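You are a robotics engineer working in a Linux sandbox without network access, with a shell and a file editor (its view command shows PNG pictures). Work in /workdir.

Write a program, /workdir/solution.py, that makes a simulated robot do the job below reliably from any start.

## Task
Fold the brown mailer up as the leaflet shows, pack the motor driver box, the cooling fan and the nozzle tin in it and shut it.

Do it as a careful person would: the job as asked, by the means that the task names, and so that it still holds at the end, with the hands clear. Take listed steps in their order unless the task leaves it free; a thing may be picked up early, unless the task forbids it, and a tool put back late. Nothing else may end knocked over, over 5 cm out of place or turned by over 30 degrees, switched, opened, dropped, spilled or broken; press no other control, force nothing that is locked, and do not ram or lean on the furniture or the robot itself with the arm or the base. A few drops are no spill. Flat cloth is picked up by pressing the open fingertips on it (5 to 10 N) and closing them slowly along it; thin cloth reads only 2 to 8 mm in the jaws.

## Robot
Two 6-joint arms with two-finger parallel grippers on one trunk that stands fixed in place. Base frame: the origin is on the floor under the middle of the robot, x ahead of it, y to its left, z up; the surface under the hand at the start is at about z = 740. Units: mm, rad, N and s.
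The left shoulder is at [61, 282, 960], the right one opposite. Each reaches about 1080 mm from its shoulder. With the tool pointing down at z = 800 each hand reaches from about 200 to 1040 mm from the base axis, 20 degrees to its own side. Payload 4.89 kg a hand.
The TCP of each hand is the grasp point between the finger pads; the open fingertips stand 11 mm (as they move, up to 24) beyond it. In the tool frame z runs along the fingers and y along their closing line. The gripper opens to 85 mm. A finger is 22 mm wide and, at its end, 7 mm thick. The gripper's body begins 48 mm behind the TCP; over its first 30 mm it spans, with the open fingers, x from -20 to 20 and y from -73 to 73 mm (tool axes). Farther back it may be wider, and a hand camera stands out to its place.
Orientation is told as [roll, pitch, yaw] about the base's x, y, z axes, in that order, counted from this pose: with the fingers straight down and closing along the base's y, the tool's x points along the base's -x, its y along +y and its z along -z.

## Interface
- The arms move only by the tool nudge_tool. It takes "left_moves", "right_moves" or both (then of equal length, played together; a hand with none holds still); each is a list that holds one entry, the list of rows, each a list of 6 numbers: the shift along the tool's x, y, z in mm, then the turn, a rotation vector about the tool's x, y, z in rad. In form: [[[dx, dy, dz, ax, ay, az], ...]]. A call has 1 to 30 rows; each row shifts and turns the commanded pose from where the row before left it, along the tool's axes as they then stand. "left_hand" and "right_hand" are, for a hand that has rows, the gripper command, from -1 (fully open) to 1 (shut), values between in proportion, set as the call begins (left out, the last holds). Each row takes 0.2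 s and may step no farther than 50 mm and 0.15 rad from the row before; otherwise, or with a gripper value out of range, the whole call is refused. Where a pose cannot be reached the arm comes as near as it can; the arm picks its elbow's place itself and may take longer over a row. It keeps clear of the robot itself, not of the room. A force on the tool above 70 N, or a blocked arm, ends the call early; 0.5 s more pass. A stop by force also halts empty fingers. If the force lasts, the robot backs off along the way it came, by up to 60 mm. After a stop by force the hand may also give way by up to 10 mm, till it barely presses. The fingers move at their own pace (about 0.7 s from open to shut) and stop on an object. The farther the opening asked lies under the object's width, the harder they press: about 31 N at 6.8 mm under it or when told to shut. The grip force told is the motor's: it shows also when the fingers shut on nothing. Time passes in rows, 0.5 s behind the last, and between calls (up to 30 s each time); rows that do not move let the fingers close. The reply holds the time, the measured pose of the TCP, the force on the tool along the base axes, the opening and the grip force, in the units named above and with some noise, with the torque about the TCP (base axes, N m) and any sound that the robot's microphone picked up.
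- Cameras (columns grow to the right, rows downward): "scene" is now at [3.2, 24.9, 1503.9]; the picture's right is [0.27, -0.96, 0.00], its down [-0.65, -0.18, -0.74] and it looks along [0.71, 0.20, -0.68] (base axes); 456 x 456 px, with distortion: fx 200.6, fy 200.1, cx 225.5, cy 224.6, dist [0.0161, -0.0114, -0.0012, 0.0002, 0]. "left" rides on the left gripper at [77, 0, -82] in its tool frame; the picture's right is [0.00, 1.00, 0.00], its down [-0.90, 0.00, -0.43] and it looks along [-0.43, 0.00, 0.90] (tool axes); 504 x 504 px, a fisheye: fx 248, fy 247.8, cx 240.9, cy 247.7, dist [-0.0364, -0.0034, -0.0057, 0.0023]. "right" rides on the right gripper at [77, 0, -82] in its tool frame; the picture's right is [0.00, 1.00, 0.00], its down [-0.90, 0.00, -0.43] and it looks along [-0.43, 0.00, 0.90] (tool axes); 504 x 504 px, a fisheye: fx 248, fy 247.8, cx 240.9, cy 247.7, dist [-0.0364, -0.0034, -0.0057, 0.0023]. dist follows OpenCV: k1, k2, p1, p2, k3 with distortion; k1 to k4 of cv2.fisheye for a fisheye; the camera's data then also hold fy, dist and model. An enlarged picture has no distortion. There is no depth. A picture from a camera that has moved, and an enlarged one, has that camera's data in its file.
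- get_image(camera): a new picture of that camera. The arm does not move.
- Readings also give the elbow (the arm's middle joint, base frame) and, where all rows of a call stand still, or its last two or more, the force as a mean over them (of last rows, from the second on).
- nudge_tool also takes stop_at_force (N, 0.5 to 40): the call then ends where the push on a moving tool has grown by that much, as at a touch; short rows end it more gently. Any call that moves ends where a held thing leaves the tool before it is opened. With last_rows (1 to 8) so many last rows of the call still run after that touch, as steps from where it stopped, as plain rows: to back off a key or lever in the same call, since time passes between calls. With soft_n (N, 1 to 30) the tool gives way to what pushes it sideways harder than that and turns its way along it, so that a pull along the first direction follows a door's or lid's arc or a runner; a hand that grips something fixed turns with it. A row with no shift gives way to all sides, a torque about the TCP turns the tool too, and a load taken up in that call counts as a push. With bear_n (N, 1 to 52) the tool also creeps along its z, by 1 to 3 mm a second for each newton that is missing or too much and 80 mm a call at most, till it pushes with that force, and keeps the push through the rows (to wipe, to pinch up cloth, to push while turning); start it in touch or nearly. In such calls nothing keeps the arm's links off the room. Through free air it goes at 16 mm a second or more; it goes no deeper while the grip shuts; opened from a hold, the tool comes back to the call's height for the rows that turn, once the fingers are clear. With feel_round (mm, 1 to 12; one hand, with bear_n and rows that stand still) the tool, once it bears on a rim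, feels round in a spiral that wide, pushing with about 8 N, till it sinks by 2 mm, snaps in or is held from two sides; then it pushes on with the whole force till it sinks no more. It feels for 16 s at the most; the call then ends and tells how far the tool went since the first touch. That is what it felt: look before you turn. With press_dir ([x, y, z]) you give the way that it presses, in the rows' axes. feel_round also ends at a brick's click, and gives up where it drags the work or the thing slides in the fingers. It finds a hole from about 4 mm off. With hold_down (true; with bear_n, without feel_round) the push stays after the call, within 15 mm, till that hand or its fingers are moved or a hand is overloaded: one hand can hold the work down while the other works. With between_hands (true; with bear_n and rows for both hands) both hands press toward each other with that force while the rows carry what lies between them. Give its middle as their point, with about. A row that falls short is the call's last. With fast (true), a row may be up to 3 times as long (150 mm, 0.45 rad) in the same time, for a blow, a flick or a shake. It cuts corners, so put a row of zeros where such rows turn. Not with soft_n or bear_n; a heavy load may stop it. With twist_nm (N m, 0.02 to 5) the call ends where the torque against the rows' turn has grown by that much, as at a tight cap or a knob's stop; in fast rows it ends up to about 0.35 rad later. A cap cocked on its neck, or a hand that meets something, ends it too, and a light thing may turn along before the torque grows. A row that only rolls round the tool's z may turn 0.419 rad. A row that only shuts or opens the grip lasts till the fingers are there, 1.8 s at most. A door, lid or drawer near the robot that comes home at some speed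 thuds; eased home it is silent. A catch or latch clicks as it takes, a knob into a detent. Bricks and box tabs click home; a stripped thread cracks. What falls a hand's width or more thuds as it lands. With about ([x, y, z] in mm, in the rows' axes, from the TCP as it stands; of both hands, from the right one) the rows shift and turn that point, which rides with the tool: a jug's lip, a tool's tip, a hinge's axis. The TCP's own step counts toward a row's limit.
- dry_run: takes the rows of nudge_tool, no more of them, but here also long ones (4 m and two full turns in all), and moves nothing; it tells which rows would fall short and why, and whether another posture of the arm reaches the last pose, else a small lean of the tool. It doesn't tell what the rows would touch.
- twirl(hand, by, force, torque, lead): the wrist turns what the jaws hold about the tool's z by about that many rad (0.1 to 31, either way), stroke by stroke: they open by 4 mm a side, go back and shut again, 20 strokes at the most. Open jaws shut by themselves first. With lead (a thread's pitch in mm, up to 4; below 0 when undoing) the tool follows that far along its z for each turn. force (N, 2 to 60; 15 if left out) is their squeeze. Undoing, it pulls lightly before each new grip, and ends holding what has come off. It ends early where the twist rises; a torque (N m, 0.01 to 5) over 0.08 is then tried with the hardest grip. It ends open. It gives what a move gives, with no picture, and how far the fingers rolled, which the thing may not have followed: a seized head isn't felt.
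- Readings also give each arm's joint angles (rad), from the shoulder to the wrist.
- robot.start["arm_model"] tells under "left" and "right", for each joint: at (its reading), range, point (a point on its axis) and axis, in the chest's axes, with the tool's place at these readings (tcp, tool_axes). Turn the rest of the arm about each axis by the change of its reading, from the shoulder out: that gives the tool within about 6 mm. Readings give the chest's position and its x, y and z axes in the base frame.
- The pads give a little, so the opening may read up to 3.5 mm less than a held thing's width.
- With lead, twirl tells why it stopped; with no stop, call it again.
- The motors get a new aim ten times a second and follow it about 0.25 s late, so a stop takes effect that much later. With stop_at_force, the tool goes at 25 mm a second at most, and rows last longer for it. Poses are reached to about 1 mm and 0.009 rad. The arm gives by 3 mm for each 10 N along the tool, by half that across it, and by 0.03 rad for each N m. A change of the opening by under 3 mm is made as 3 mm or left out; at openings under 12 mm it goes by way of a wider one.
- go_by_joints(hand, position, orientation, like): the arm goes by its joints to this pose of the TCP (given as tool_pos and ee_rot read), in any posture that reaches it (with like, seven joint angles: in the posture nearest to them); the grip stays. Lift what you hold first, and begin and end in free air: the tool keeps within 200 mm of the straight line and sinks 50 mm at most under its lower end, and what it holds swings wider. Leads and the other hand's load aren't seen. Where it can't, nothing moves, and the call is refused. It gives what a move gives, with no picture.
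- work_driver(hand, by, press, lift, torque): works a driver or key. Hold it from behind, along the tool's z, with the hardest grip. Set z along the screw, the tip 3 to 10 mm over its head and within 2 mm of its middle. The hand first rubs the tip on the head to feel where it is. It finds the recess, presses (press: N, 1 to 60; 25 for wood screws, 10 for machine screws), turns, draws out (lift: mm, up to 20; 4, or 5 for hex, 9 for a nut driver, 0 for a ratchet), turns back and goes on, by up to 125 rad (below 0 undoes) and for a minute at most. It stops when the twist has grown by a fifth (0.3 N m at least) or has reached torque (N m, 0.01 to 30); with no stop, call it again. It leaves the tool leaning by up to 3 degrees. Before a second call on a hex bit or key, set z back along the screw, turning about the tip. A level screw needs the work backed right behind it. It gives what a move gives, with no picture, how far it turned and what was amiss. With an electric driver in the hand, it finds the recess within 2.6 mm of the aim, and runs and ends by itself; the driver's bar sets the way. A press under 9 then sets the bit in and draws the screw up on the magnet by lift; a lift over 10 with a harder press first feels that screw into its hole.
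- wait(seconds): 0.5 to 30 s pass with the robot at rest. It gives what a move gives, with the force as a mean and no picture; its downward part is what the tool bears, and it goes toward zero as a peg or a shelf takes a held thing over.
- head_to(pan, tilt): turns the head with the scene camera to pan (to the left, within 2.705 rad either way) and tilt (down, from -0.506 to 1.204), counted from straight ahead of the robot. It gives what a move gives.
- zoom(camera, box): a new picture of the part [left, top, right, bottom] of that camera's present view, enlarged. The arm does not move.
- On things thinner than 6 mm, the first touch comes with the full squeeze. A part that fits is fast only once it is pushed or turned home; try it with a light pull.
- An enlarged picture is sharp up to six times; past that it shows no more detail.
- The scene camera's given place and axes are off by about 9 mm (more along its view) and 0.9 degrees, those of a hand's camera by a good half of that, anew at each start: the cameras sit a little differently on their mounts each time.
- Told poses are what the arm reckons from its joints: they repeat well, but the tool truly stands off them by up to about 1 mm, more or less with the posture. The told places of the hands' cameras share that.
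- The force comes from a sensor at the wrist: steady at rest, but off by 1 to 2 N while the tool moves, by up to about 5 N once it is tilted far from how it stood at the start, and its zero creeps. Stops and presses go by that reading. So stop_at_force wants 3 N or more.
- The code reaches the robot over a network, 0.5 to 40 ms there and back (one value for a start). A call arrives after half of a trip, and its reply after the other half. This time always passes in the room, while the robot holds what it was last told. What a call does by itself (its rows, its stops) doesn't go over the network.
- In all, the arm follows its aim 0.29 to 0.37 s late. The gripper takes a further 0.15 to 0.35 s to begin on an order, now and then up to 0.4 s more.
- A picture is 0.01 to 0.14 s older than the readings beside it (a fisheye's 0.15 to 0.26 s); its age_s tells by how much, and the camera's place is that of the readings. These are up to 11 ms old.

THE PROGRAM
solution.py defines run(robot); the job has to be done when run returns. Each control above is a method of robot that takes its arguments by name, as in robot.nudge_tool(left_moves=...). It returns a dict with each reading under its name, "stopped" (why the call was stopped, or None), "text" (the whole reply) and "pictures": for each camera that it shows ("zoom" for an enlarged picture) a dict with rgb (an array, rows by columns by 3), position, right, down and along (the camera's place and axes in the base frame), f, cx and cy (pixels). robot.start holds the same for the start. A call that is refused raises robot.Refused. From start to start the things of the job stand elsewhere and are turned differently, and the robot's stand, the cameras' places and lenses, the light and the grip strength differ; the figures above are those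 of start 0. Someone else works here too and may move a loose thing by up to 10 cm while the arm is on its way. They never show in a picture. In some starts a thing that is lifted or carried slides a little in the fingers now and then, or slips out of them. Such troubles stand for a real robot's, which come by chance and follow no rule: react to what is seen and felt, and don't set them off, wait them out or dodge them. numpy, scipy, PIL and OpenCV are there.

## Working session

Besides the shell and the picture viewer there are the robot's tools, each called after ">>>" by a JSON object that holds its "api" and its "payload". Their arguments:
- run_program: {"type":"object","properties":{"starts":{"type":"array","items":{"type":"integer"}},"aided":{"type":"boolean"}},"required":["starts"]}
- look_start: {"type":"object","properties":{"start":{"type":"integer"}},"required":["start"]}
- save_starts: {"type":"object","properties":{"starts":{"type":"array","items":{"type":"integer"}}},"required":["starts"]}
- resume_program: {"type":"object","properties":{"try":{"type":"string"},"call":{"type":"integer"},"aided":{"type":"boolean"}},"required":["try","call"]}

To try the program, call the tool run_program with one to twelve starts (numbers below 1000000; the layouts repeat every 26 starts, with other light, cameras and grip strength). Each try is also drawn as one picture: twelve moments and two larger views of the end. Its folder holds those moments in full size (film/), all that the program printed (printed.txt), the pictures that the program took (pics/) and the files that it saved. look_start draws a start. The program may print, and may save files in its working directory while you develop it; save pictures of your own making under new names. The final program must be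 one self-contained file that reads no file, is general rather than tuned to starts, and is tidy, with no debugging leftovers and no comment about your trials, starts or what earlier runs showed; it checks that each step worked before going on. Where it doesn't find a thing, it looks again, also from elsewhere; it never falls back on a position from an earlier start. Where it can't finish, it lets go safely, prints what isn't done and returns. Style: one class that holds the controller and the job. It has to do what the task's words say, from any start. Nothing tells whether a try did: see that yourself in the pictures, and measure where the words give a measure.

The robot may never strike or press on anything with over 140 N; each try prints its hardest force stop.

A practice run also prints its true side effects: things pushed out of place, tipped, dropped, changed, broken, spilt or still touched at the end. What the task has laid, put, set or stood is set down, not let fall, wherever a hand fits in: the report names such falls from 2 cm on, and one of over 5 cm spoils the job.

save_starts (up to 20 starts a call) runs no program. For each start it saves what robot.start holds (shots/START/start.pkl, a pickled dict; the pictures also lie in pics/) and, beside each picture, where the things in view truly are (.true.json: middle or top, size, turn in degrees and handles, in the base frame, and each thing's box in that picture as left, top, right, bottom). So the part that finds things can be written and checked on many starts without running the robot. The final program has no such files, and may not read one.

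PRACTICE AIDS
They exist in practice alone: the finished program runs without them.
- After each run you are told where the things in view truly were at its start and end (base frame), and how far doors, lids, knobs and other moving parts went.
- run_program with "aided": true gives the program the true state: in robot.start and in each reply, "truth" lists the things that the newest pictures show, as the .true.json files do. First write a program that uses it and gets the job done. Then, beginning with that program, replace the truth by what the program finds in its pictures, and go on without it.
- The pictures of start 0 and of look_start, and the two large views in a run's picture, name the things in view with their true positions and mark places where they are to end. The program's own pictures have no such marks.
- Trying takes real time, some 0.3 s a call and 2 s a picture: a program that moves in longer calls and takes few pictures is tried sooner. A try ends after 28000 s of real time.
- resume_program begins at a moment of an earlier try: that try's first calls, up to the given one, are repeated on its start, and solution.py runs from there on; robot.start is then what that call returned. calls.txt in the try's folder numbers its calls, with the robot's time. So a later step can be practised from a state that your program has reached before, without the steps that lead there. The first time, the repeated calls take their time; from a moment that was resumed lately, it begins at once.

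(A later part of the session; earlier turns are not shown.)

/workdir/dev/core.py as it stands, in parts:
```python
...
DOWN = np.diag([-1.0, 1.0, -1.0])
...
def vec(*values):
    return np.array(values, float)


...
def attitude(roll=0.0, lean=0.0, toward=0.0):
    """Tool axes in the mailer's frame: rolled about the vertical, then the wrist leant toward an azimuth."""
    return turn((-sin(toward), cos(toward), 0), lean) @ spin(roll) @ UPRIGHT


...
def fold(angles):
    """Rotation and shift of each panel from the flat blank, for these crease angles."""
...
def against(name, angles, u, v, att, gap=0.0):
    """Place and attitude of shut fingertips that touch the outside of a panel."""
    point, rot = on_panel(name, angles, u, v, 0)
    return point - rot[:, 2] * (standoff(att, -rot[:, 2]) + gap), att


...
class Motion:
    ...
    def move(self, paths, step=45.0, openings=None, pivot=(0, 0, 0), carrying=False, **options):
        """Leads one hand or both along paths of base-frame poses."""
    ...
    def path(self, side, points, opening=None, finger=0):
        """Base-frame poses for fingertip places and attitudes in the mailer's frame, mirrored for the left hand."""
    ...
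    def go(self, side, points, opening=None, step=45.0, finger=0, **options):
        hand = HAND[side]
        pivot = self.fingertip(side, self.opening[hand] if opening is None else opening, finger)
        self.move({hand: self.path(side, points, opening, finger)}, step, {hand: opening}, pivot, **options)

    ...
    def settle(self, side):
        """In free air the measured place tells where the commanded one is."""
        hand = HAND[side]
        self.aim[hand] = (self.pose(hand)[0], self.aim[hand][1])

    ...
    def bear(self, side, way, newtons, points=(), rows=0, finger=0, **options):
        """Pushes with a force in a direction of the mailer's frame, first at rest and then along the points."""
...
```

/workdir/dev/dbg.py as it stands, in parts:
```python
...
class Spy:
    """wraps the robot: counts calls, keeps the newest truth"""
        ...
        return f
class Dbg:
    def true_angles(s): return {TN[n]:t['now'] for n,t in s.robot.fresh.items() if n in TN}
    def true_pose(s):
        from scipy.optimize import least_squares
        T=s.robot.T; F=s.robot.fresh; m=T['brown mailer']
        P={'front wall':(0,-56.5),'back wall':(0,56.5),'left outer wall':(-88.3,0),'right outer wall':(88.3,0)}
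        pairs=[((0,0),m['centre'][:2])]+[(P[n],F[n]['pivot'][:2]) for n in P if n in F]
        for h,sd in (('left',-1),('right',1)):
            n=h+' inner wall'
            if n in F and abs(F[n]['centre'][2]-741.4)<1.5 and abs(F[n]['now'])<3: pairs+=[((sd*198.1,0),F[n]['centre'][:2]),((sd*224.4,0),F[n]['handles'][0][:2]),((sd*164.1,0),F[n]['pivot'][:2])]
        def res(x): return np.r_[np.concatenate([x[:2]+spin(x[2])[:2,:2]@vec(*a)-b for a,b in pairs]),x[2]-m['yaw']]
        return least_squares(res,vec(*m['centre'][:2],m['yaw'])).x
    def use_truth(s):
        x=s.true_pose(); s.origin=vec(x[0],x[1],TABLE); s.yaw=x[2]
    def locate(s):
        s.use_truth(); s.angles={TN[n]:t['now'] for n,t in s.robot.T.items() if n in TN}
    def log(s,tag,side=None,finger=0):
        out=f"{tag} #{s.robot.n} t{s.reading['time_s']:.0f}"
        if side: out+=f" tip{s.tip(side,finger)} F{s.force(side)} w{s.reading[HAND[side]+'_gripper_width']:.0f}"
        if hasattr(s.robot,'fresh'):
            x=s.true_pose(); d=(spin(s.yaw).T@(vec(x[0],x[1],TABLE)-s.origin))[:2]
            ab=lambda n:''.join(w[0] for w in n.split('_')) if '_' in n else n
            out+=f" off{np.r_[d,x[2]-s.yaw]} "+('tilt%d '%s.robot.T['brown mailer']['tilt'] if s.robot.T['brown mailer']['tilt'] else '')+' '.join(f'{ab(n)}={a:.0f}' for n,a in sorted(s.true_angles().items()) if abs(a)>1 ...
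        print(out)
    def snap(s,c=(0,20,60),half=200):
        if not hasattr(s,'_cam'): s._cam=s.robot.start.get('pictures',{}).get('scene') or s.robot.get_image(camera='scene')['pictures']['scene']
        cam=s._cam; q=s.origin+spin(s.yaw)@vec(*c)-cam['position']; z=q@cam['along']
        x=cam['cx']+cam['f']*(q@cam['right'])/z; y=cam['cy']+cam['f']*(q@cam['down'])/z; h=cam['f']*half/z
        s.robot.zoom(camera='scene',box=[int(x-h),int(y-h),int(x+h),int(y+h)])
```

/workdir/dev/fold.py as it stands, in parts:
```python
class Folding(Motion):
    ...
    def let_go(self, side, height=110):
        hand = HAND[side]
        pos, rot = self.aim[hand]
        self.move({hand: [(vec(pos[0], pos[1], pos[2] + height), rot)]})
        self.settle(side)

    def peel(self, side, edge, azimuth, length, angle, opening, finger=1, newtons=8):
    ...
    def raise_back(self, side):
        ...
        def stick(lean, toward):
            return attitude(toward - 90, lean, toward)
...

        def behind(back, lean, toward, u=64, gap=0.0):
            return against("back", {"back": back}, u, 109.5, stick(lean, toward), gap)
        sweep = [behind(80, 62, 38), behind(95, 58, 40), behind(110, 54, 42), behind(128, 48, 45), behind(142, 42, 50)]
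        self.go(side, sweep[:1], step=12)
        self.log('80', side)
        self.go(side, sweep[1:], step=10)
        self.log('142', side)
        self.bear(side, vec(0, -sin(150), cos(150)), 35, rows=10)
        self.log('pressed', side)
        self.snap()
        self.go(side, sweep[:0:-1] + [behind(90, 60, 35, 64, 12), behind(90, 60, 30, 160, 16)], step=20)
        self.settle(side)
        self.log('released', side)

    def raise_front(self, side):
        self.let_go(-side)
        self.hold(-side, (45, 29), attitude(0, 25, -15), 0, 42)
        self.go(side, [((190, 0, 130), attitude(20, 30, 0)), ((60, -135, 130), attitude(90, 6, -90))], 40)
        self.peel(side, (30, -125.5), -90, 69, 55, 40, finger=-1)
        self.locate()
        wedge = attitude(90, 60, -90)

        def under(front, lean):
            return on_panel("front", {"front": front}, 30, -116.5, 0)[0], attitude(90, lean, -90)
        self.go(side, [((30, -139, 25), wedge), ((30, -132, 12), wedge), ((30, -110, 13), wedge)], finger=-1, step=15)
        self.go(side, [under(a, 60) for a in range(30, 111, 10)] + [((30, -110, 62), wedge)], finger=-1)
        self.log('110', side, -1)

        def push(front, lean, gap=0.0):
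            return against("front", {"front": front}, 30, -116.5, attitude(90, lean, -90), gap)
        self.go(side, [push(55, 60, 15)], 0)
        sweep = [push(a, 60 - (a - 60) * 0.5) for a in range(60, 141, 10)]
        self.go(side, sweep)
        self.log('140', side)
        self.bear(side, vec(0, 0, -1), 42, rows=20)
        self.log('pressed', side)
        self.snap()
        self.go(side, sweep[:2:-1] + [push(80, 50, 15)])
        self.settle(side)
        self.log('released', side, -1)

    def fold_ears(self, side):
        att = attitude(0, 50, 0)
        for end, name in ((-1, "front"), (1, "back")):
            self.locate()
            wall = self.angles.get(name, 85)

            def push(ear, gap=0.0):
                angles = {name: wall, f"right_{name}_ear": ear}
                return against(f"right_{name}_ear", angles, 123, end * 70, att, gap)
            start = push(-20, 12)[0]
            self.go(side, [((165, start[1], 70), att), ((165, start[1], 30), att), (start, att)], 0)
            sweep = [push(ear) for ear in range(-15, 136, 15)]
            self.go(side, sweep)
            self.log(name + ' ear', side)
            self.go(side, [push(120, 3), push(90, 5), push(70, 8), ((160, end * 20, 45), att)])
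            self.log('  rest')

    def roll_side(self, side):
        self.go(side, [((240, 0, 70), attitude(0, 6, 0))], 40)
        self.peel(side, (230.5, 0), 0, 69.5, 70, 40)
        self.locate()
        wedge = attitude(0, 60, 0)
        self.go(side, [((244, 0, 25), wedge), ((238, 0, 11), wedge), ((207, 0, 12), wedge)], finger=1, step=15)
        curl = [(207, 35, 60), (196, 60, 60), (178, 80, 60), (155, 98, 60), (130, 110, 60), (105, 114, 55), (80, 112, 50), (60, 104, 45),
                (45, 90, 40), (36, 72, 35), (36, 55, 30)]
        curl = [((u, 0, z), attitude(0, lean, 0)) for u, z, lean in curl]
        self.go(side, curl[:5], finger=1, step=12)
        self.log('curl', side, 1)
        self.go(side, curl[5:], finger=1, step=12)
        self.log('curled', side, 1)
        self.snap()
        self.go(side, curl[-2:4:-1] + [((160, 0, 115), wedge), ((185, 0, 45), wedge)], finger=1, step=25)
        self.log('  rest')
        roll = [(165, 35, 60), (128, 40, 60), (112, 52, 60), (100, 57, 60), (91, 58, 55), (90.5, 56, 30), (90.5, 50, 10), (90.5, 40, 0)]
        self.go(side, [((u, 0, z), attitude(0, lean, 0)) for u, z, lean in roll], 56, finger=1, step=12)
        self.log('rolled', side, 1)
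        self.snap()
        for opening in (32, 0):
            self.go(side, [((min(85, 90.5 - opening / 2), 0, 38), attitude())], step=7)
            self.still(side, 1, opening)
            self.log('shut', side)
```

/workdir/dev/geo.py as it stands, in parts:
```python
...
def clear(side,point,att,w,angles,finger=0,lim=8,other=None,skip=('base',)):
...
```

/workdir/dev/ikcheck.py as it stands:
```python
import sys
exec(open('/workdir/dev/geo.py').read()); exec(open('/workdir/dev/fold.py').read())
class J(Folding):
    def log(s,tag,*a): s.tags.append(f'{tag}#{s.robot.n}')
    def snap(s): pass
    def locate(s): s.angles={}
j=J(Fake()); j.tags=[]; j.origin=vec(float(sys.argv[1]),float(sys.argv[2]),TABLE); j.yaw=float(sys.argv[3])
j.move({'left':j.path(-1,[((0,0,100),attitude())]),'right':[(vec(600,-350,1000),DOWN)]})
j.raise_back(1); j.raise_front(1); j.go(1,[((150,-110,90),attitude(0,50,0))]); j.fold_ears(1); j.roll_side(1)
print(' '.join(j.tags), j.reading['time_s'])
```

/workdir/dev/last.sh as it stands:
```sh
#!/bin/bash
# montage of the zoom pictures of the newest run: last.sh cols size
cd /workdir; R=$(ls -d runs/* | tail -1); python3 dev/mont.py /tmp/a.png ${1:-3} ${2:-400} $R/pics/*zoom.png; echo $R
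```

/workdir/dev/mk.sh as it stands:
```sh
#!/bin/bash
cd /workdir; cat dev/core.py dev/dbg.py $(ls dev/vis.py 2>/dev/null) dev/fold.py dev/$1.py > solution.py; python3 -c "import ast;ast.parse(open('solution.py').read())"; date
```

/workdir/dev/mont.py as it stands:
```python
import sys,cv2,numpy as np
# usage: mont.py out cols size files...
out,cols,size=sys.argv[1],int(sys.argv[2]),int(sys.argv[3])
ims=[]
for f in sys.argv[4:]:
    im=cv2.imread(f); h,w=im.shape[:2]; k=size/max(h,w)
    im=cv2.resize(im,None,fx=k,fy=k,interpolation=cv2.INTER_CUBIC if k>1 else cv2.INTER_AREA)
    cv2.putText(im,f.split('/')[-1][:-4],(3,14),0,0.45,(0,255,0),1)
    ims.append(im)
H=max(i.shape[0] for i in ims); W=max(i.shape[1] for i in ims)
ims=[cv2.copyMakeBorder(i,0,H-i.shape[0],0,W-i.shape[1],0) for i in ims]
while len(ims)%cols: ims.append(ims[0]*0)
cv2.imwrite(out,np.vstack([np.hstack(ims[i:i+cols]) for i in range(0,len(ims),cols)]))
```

>>> {"api": "resume_program", "payload": {"try": "021_start4", "call": 24, "aided": true}}

```text
start 4: the program ran to its end; ended at 139 s after 47 calls; force stops 0; side effects: mailer is still touched; mailer right side is still touched; mailer right inner is still touched; picture: runs/023_start4/film.png
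truly, at the start (base frame, mm): brown mailer middle [706.0, 23.0, 741.0], turned -100.0 degrees; motor driver box middle [717.0, 391.0, 748.0], turned 156.0 degrees; brown mailer inside top [710.0, 23.0, 743.0], turned -100.0 degrees; cooling fan middle [757.0, -275.0, 748.0], turned 152.0 degrees; nozzle tin middle [921.0, -249.0, 748.0], turned 77.0 degrees; brown mailer left front ear middle [637.0, 147.0, 741.0], turned to -0.0 degrees (shut 90.0, open 0.0); brown mailer right inner wall middle [671.0, -172.0, 741.0], turned to 0.0 degrees (shut 90.0, open 0.0); brown mailer front wall middle [617.0, 39.0, 741.0], turned to 0.0 degrees (shut 90.0, open 0.0); brown mailer right wall top middle [677.0, -135.0, 741.0], turned to 0.0 degrees (shut 90.0, open 0.0); brown mailer left outer wall middle [728.0, 144.0, 741.0], turned to -0.0 degrees (shut 90.0, open 0.0); brown mailer left wall top middle [734.0, 182.0, 741.0], turned to 0.0 degrees (shut 90.0, open 0.0); brown mailer left inner wall middle [741.0, 218.0, 741.0], turned to 0.0 degrees (shut 90.0, open 0.0); brown mailer right outer wall middle [684.0, -98.0, 741.0], turned to -0.0 degrees (shut 90.0, open 0.0); brown mailer right front ear middle [598.0, -69.0, 741.0], turned to -0.0 degrees (shut 90.0, open 0.0); brown mailer right back ear middle [774.0, -101.0, 741.0], turned to 0.0 degrees (shut 90.0, open 0.0); brown mailer left back ear middle [814.0, 116.0, 741.0], turned to 0.0 degrees (shut 90.0, open 0.0)
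truly, at the end (base frame, mm): brown mailer middle [710.0, 21.0, 741.0], turned -98.0 degrees; motor driver box middle [717.0, 391.0, 748.0], turned 156.0 degrees; brown mailer inside top [714.0, 20.0, 743.0], turned -98.0 degrees; cooling fan middle [757.0, -275.0, 748.0], turned 152.0 degrees; nozzle tin middle [933.0, -230.0, 748.0], turned 70.0 degrees; brown mailer right wall top middle [698.0, -64.0, 813.0], turned to 38.1 degrees (shut 90.0, open 0.0); brown mailer right inner wall middle [700.0, -53.0, 783.0], turned to 125.4 degrees (shut 90.0, open 0.0); brown mailer right outer wall middle [698.0, -67.0, 776.0], turned to 90.4 degrees (shut 90.0, open 0.0); brown mailer back wall middle [774.0, 11.0, 775.0], turned to 76.2 degrees (shut 90.0, open 0.0); brown mailer left outer wall middle [727.0, 142.0, 742.0], turned to 0.1 degrees (shut 90.0, open 0.0); brown mailer right front ear middle [615.0, -64.0, 772.0], turned to -60.4 degrees (shut 90.0, open 0.0); brown mailer front wall middle [650.0, 29.0, 775.0], turned to 83.0 degrees (shut 90.0, open 0.0); brown mailer left wall top middle [732.0, 180.0, 742.0], turned to -0.0 degrees (shut 90.0, open 0.0); brown mailer left front ear middle [648.0, 134.0, 772.0], turned to -41.3 degrees (shut 90.0, open 0.0); brown mailer right lid wing middle [797.0, -94.0, 856.0], turned to 21.4 degrees (shut 90.0, open 0.0); brown mailer left lid wing middle [832.0, 107.0, 850.0], turned to -0.0 degrees (shut 90.0, open 0.0)
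truly, parts that move: brown mailer left front ear turns from 90 (shut) to 0 (open) degrees: -0 at the start, -78.8 to 0.1 on the way, -41.3 at the end; brown mailer right inner wall turns from 90 (shut) to 0 (open) degrees: 0 at the start, 0 to 125.6 on the way, 125.4 at the end; brown mailer front wall turns from 90 (shut) to 0 (open) degrees: 0 at the start, 0 to 162.1 on the way, 83 at the end; brown mailer right wall top turns from 90 (shut) to 0 (open) degrees: 0 at the start, -1.3 to 38.1 on the way, 38.1 at the end; brown mailer left outer wall turns from 90 (shut) to 0 (open) degrees: -0 at the start, -0 to 0.2 on the way, 0.1 at the end; brown mailer left wall top turns from 90 (shut) to 0 (open) degrees: 0 at the start, 0 to 0 on the way, -0 at the end; brown mailer left inner wall turns from 90 (shut) to 0 (open) degrees: 0 at the start, 0 to 0 on the way, -0 at the end; brown mailer right outer wall turns from 90 (shut) to 0 (open) degrees: -0 at the start, -0 to 90.4 on the way, 90.4 at the end
3.5] F[ 0.5 -1.5 40.7] w0 off[ 0.1 -0.6 -0. ] back=75 lbe=-21 rbe=-15 rw=22
edge #9 t68 tip[  29.5 -125.     0.9] F[-0.1 -6.9  6.8] w41 off[ 0.1 -0.3  0. ] back=75 lbe=-21 lid=-27
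peeled #10 t70 tip[ 30.3 -93.9  55.1] F[ 0.6  0.1 -0.3] w40 off[-0.1  1.6  0.9] back=75 front=18 lbe=-21 lid=-27
rest #11 t71 tip[  30.2 -141.4   56.6] F[ 0.9  0.8 -0.1] w40 off[-0.   1.5  0.8] back=75 front=18 lbe=-21 lid=-27 rbe=-15
110 #13 t77 tip[  30.6 -110.1   61.7] F[ 2.2 -0.4 -0.2] w40 off[0. 0. 0.] back=75 front=48 lbe=-21 lid=-27 rbe=-15
140 #15 t81 tip[ 30.  -15.8  42.8] F[-0.5 -4.8  2.2] w0 off[-0.2  0.   0.1] back=75 front=138 lbe=-21 lfe=-4 lid=-27 rbe=-15 rfe=-4
pressed #16 t85 tip[ 28.9 -10.9  17.8] F[ 5.5 -1.7 41.6] w0 off[-0.2  0.   0.1] back=75 front=162 lbe=-21 lfe=-79 lid=-27 rbe=-15 rfe=-79
released #19 t88 tip[ 30.7 -89.   48.1] F[ 1.3  0.4 -0.2] w0 off[-0.  0.  0.] back=75 front=90 lbe=-21 lfe=-41 lid=-27 rfe=-41
front ear #22 t96 tip[ 64.6 -22.5  14.3] F[ 1.8  0.3 -0.1] w0 off[-0. -0.  0.] back=75 front=90 lbe=-21 lfe=-41 rbe=-15 rfe=-42
  rest #23 t97 off[-0. -0.  0.] back=75 front=90 lbe=-21 lfe=-41 rbe=-15 rfe=-42
back ear #25 t102 tip[63.9 27.3 21.7] F[ 3.1 -0.8  0.1] w0 off[-0.1  0.   0.1] back=75 front=90 lbe=-21 lfe=-41 rbe=137 rfe=-42 rw=21
  rest #26 t104 off[0. 0. 0.] back=75 front=90 lbe=-21 lfe=-41 rbe=68 rfe=-42
edge #31 t110 tip[229.8  -0.1   0.9] F[ 7.5 -0.3  6.1] w41 off[0. 0. 0.] back=75 front=90 lbe=-21 lfe=-41 rbe=68
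peeled #32 t113 tip[185.   -0.3  66.3] F[ 0.9  0.8 -0.2] w40 off[-0.1  0.   0.1] back=75 front=90 lbe=-21 lfe=-41 rbe=68 rfe=-42 ri=18
rest #33 t114 tip[246.3  -0.   56.2] F[0.2 0.4 0. ] w40 off[-0.1  0.   0.1] back=75 front=90 lbe=-21 lfe=-41 lid=-27 ri=18
curl #35 t121 tip[130.1  -0.4 110.8] F[ 3.3 -0.5  1.6] w40 off[0. 0. 0.] back=75 front=90 lbe=-21 lfe=-41 rbe=73 ri=41 ro=48 rt=11 rw=21
curled #36 t124 tip[36.7  0.1 58.1] F[2.  0.3 5.5] w40 off[0. 0. 0.] back=75 front=85 lbe=-21 lfe=-41 lid=-27 rbe=92 ri=107 ro=86 rt=10
  rest #38 t127 off[0. 0. 0.] back=75 front=83 lbe=-21 lfe=-41 rbe=70 rfe=-42 ri=54 ro=41
rolled #39 t132 tip[91.6  0.4 46.1] F[4.4 1.  9.5] w58 off[0. 0. 0.] back=75 front=81 lbe=-21 lfe=-41 rbe=89 rfe=-46 ri=116 ro=87 rt=7
shut #43 t136 tip[73.9 -0.2 35.5] F[-2.7  1.   3.1] w34 off[1.6 1.5 1. ] back=76 front=83 lbe=-21 lfe=-41 rbe=90 rfe=-58 ri=126 ro=90 rt=20
shut #46 t139 tip[82.1 -1.2 38.6] F[-10.6  -1.3   2.7] w18 off[2.2 1.4 1.3] back=76 front=83 lbe=-21 lfe=-41 rbe=90 rfe=-60 ri=125 ro=90 rt=38
```

```bash
cd /workdir && dev/last.sh 3 460
```

```text
runs/023_start4
```

View /tmp/a.png

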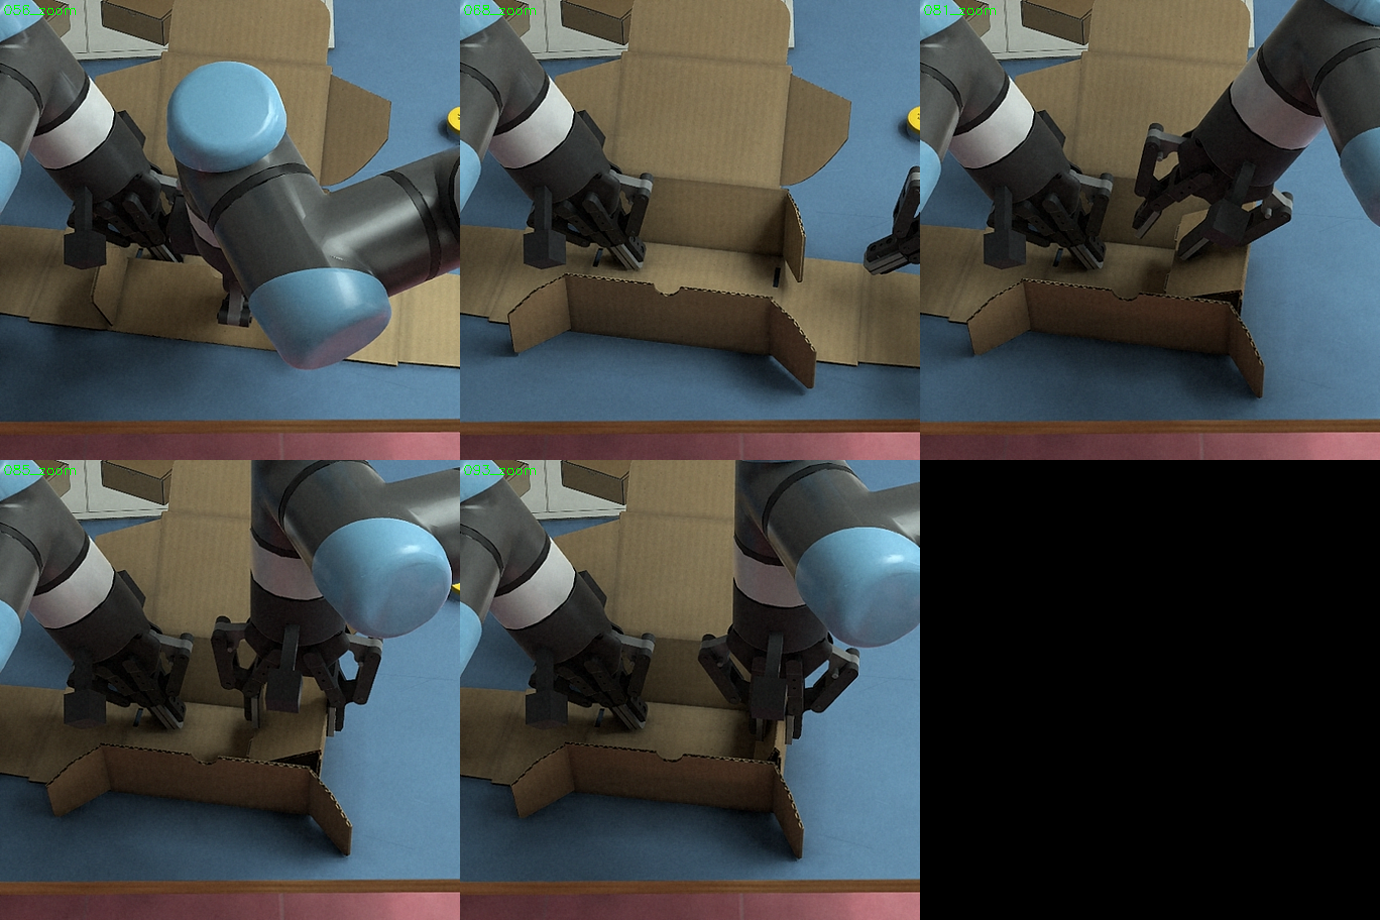

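```bash
cd /workdir
python3 - <<'EOF'
s=open('dev/fold.py').read()
a=s.index('        def behind(back'); b=s.index("        self.settle(side)\n        self.log('released', side)")
s=s[:a]+'''        def behind(back, lean, toward, u=64, gap=0.0):
            return against("back", {"back": back}, u, 114.5, stick(lean, toward), gap)
        sweep = [behind(80, 62, 38), behind(95, 58, 42, 60), behind(110, 52, 48, 52), behind(125, 46, 55, 44), behind(138, 40, 62, 38)]
        self.go(side, sweep, step=12)
        self.log('138', side)
        self.bear(side, vec(0, 0, -1), 42, rows=20)
        self.log('pressed', side)
        self.go(side, sweep[:0:-1] + [behind(85, 60, 40, 64, 10), ((90, 125, 55), stick(62, 35)), ((170, 125, 55), stick(62, 25))], step=20)
'''+s[b:]
a=s.index('    def fold_ears('); b=s.index('    def roll_side(')
s=s[:a]+'''    def fold_ear(self, side, name):
        end = 1 if name == "back" else -1

        def push(ear, gap=0.0):
            toward = end * max(0, 10 - ear)
            angles = {name: self.angles.get(name, 87), f"right_{name}_ear": ear}
            return against(f"right_{name}_ear", angles, 123, end * 70, attitude(toward, 50, toward), gap)
        start, att = push(-45, 10)
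        self.go(side, [((175, start[1] + end * 20, 60), attitude(end * 25, 50, end * 25)), ((140, start[1] + end * 22, 25), att), (start, att)], 0)
        self.go(side, [push(ear) for ear in range(-40, 141, 15)])
        self.log(name + ' ear', side)
        self.go(side, [push(120, 3), push(90, 5), push(70, 8), ((165, end * 20, 45), attitude(0, 50, 0))])
        self.log('  rest')

'''+s[b:]
s=s.replace("        self.log('pressed', side)\n        self.snap()\n","        self.log('pressed', side)\n")
s=s.replace("self.bear(side, vec(0, 0, -1), 42, rows=20)\n        self.log('pressed', side)\n        self.go(side, sweep[:2:-1]","self.bear(side, vec(0, 0, -1), 36, rows=20)\n        self.log('pressed', side)\n        self.go(side, sweep[:2:-1]")
open('dev/fold.py','w').write(s)
s=open('dev/ikcheck.py').read()
s=s.replace("j.go(1,[((150,-110,90),attitude(0,50,0))]); j.fold_ears(1);","j.locate(); j.fold_ear(1,'front'); j.fold_ear(1,'back');").replace("print(' '.join(j.tags), j.reading['time_s'])","print(j.reading['time_s'], ' '.join(j.tags) if len(sys.argv)>4 else '')")
open('dev/ikcheck.py','w').write(s)
s=open('dev/dbg.py').read()
s=s.replace("if abs(a)>1.5)","if abs(a)>1.5 and abs(a-s.shown.get(n,999))>1.4)\n            s.shown.update({n:a for n,a in s.true_angles().items() if abs(a-s.shown.get(n,999))>1.4})").replace("class Dbg:\n","class Dbg:\n    shown={}\n")
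open('dev/dbg.py','w').write(s)
EOF
cat > dev/e9.py <<'EOF'
class Job(Folding,Dbg): pass
def run(robot):
    j=Job(Spy(robot)); j.use_truth()
    try:
        j.move({'left':j.path(-1,[((0,0,100),attitude())]),'right':[(vec(600,-350,1000),DOWN)]})
        j.raise_back(1)
        j.raise_front(1)
        j.locate(); j.fold_ear(1,'front'); j.fold_ear(1,'back')
        j.locate(); j.roll_side(1); j.snap()
    except Setback as e:
        print('SETBACK',str(e)[:200]); j.log('end'); j.snap()
EOF
python3 dev/ikcheck.py 706 23 -100 ; cat > /tmp/t1.py <<'EOF'
exec(open('/workdir/dev/geo.py').read())
hold=(-1,(0,-35,3),attitude(0,15,-90),85)
st=lambda l,t:attitude(t-90,l,t)
for b,l,lean,tw,u,e in ((80,0,62,38,64,0),(110,-10,52,48,52,0),(138,-35,40,62,38,-5),(160,-68,40,62,38,-75)):
    A=dict(back=b,lid=l,right_wing=22,right_back_ear=e)
    att=st(lean,tw); p,_=against('back',A,u,114.5 if b<150 else 104,att)
    print(b,p,clear(1,p,att,0,A,lim=12,other=hold))
A=dict(back=86,lid=-30,right_wing=22,right_back_ear=-40,front=90,right_front_ear=-40)
for p,att in (((90,125,55),st(62,35)),((130,125,55),st(62,30))): print(p,clear(1,p,att,0,A,lim=12))
for name,end in (('front',-1),('back',1)):
  for ear,gap in ((-45,10),(-25,0),(20,0),(140,0)):
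    B=dict(A); B[f'right_{name}_ear']=ear; tw=end*max(0,10-ear)
    if end>0: B['right_front_ear']=72
    p,att=against(f'right_{name}_ear',B,123,end*70,attitude(tw,50,tw),gap); print(name,ear,p,clear(1,p,att,0,B,lim=12))
    if gap: print('   ',clear(1,(140,p[1]+end*22,25),att,0,B,lim=12),'|',clear(1,(175,p[1]+end*20,60),attitude(end*25,50,end*25),0,B,lim=12))
EOF
python3 /tmp/t1.py; dev/mk.sh e9
```

```text
  !! call 45 right bad0 jump0.34 low119 sinw2 0.64 q [  3.  78.   0.  21.  61.  55. -54.]
128.0 
80 [64.  78.  56.5] back:pad2,backing0 lid:pad2,backing2 rbe:backing7 rw:pad8,backing4 other:pad100
110 [52.  42.8 58.1] back:pad0,backing1 lid:pad1,backing1 other:pad64
138 [38.  15.8 42.9] back:pad0,backing5 lid:pad1,backing3 other:pad35
160 [38.  13.6 22.4] back:pad0,backing5 tuck:camera6 rbe:follower10,knuckle0 other:camera28
(90, 125, 55) 
(130, 125, 55) 
front -45 [ 96.1 -99.2  14.9] rfe:pad10 TABLE:pad10,backing9
     | 
front -25 [114.2 -83.7  14.9] rfe:pad0,backing3,follower10,knuckle12,link11 TABLE:pad10,backing9
front 20 [124.8 -54.8  14.9] rfe:pad0,backing3 ro:pad7,backing7 TABLE:pad10,backing9
front 140 [ 62.8 -23.8  14.9] front:link12 rfe:pad0,backing2,follower10,link9 TABLE:pad10,backing9
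back -45 [ 95.8 100.3  11.9] rbe:pad10,link11 TABLE:pad7,backing6
     | 
back -25 [114.   85.   12.9] rbe:pad0,backing3,follower8,knuckle10,link10 TABLE:pad8,backing7
back 20 [125.   56.2  15. ] rbe:pad0,backing2,follower12 ro:pad7,backing7 TABLE:pad10,backing9
back 140 [62.6 25.1 17.1] rfe:link12 rbe:pad0,backing2,link11 TABLE:backing12
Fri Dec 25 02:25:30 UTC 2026
```

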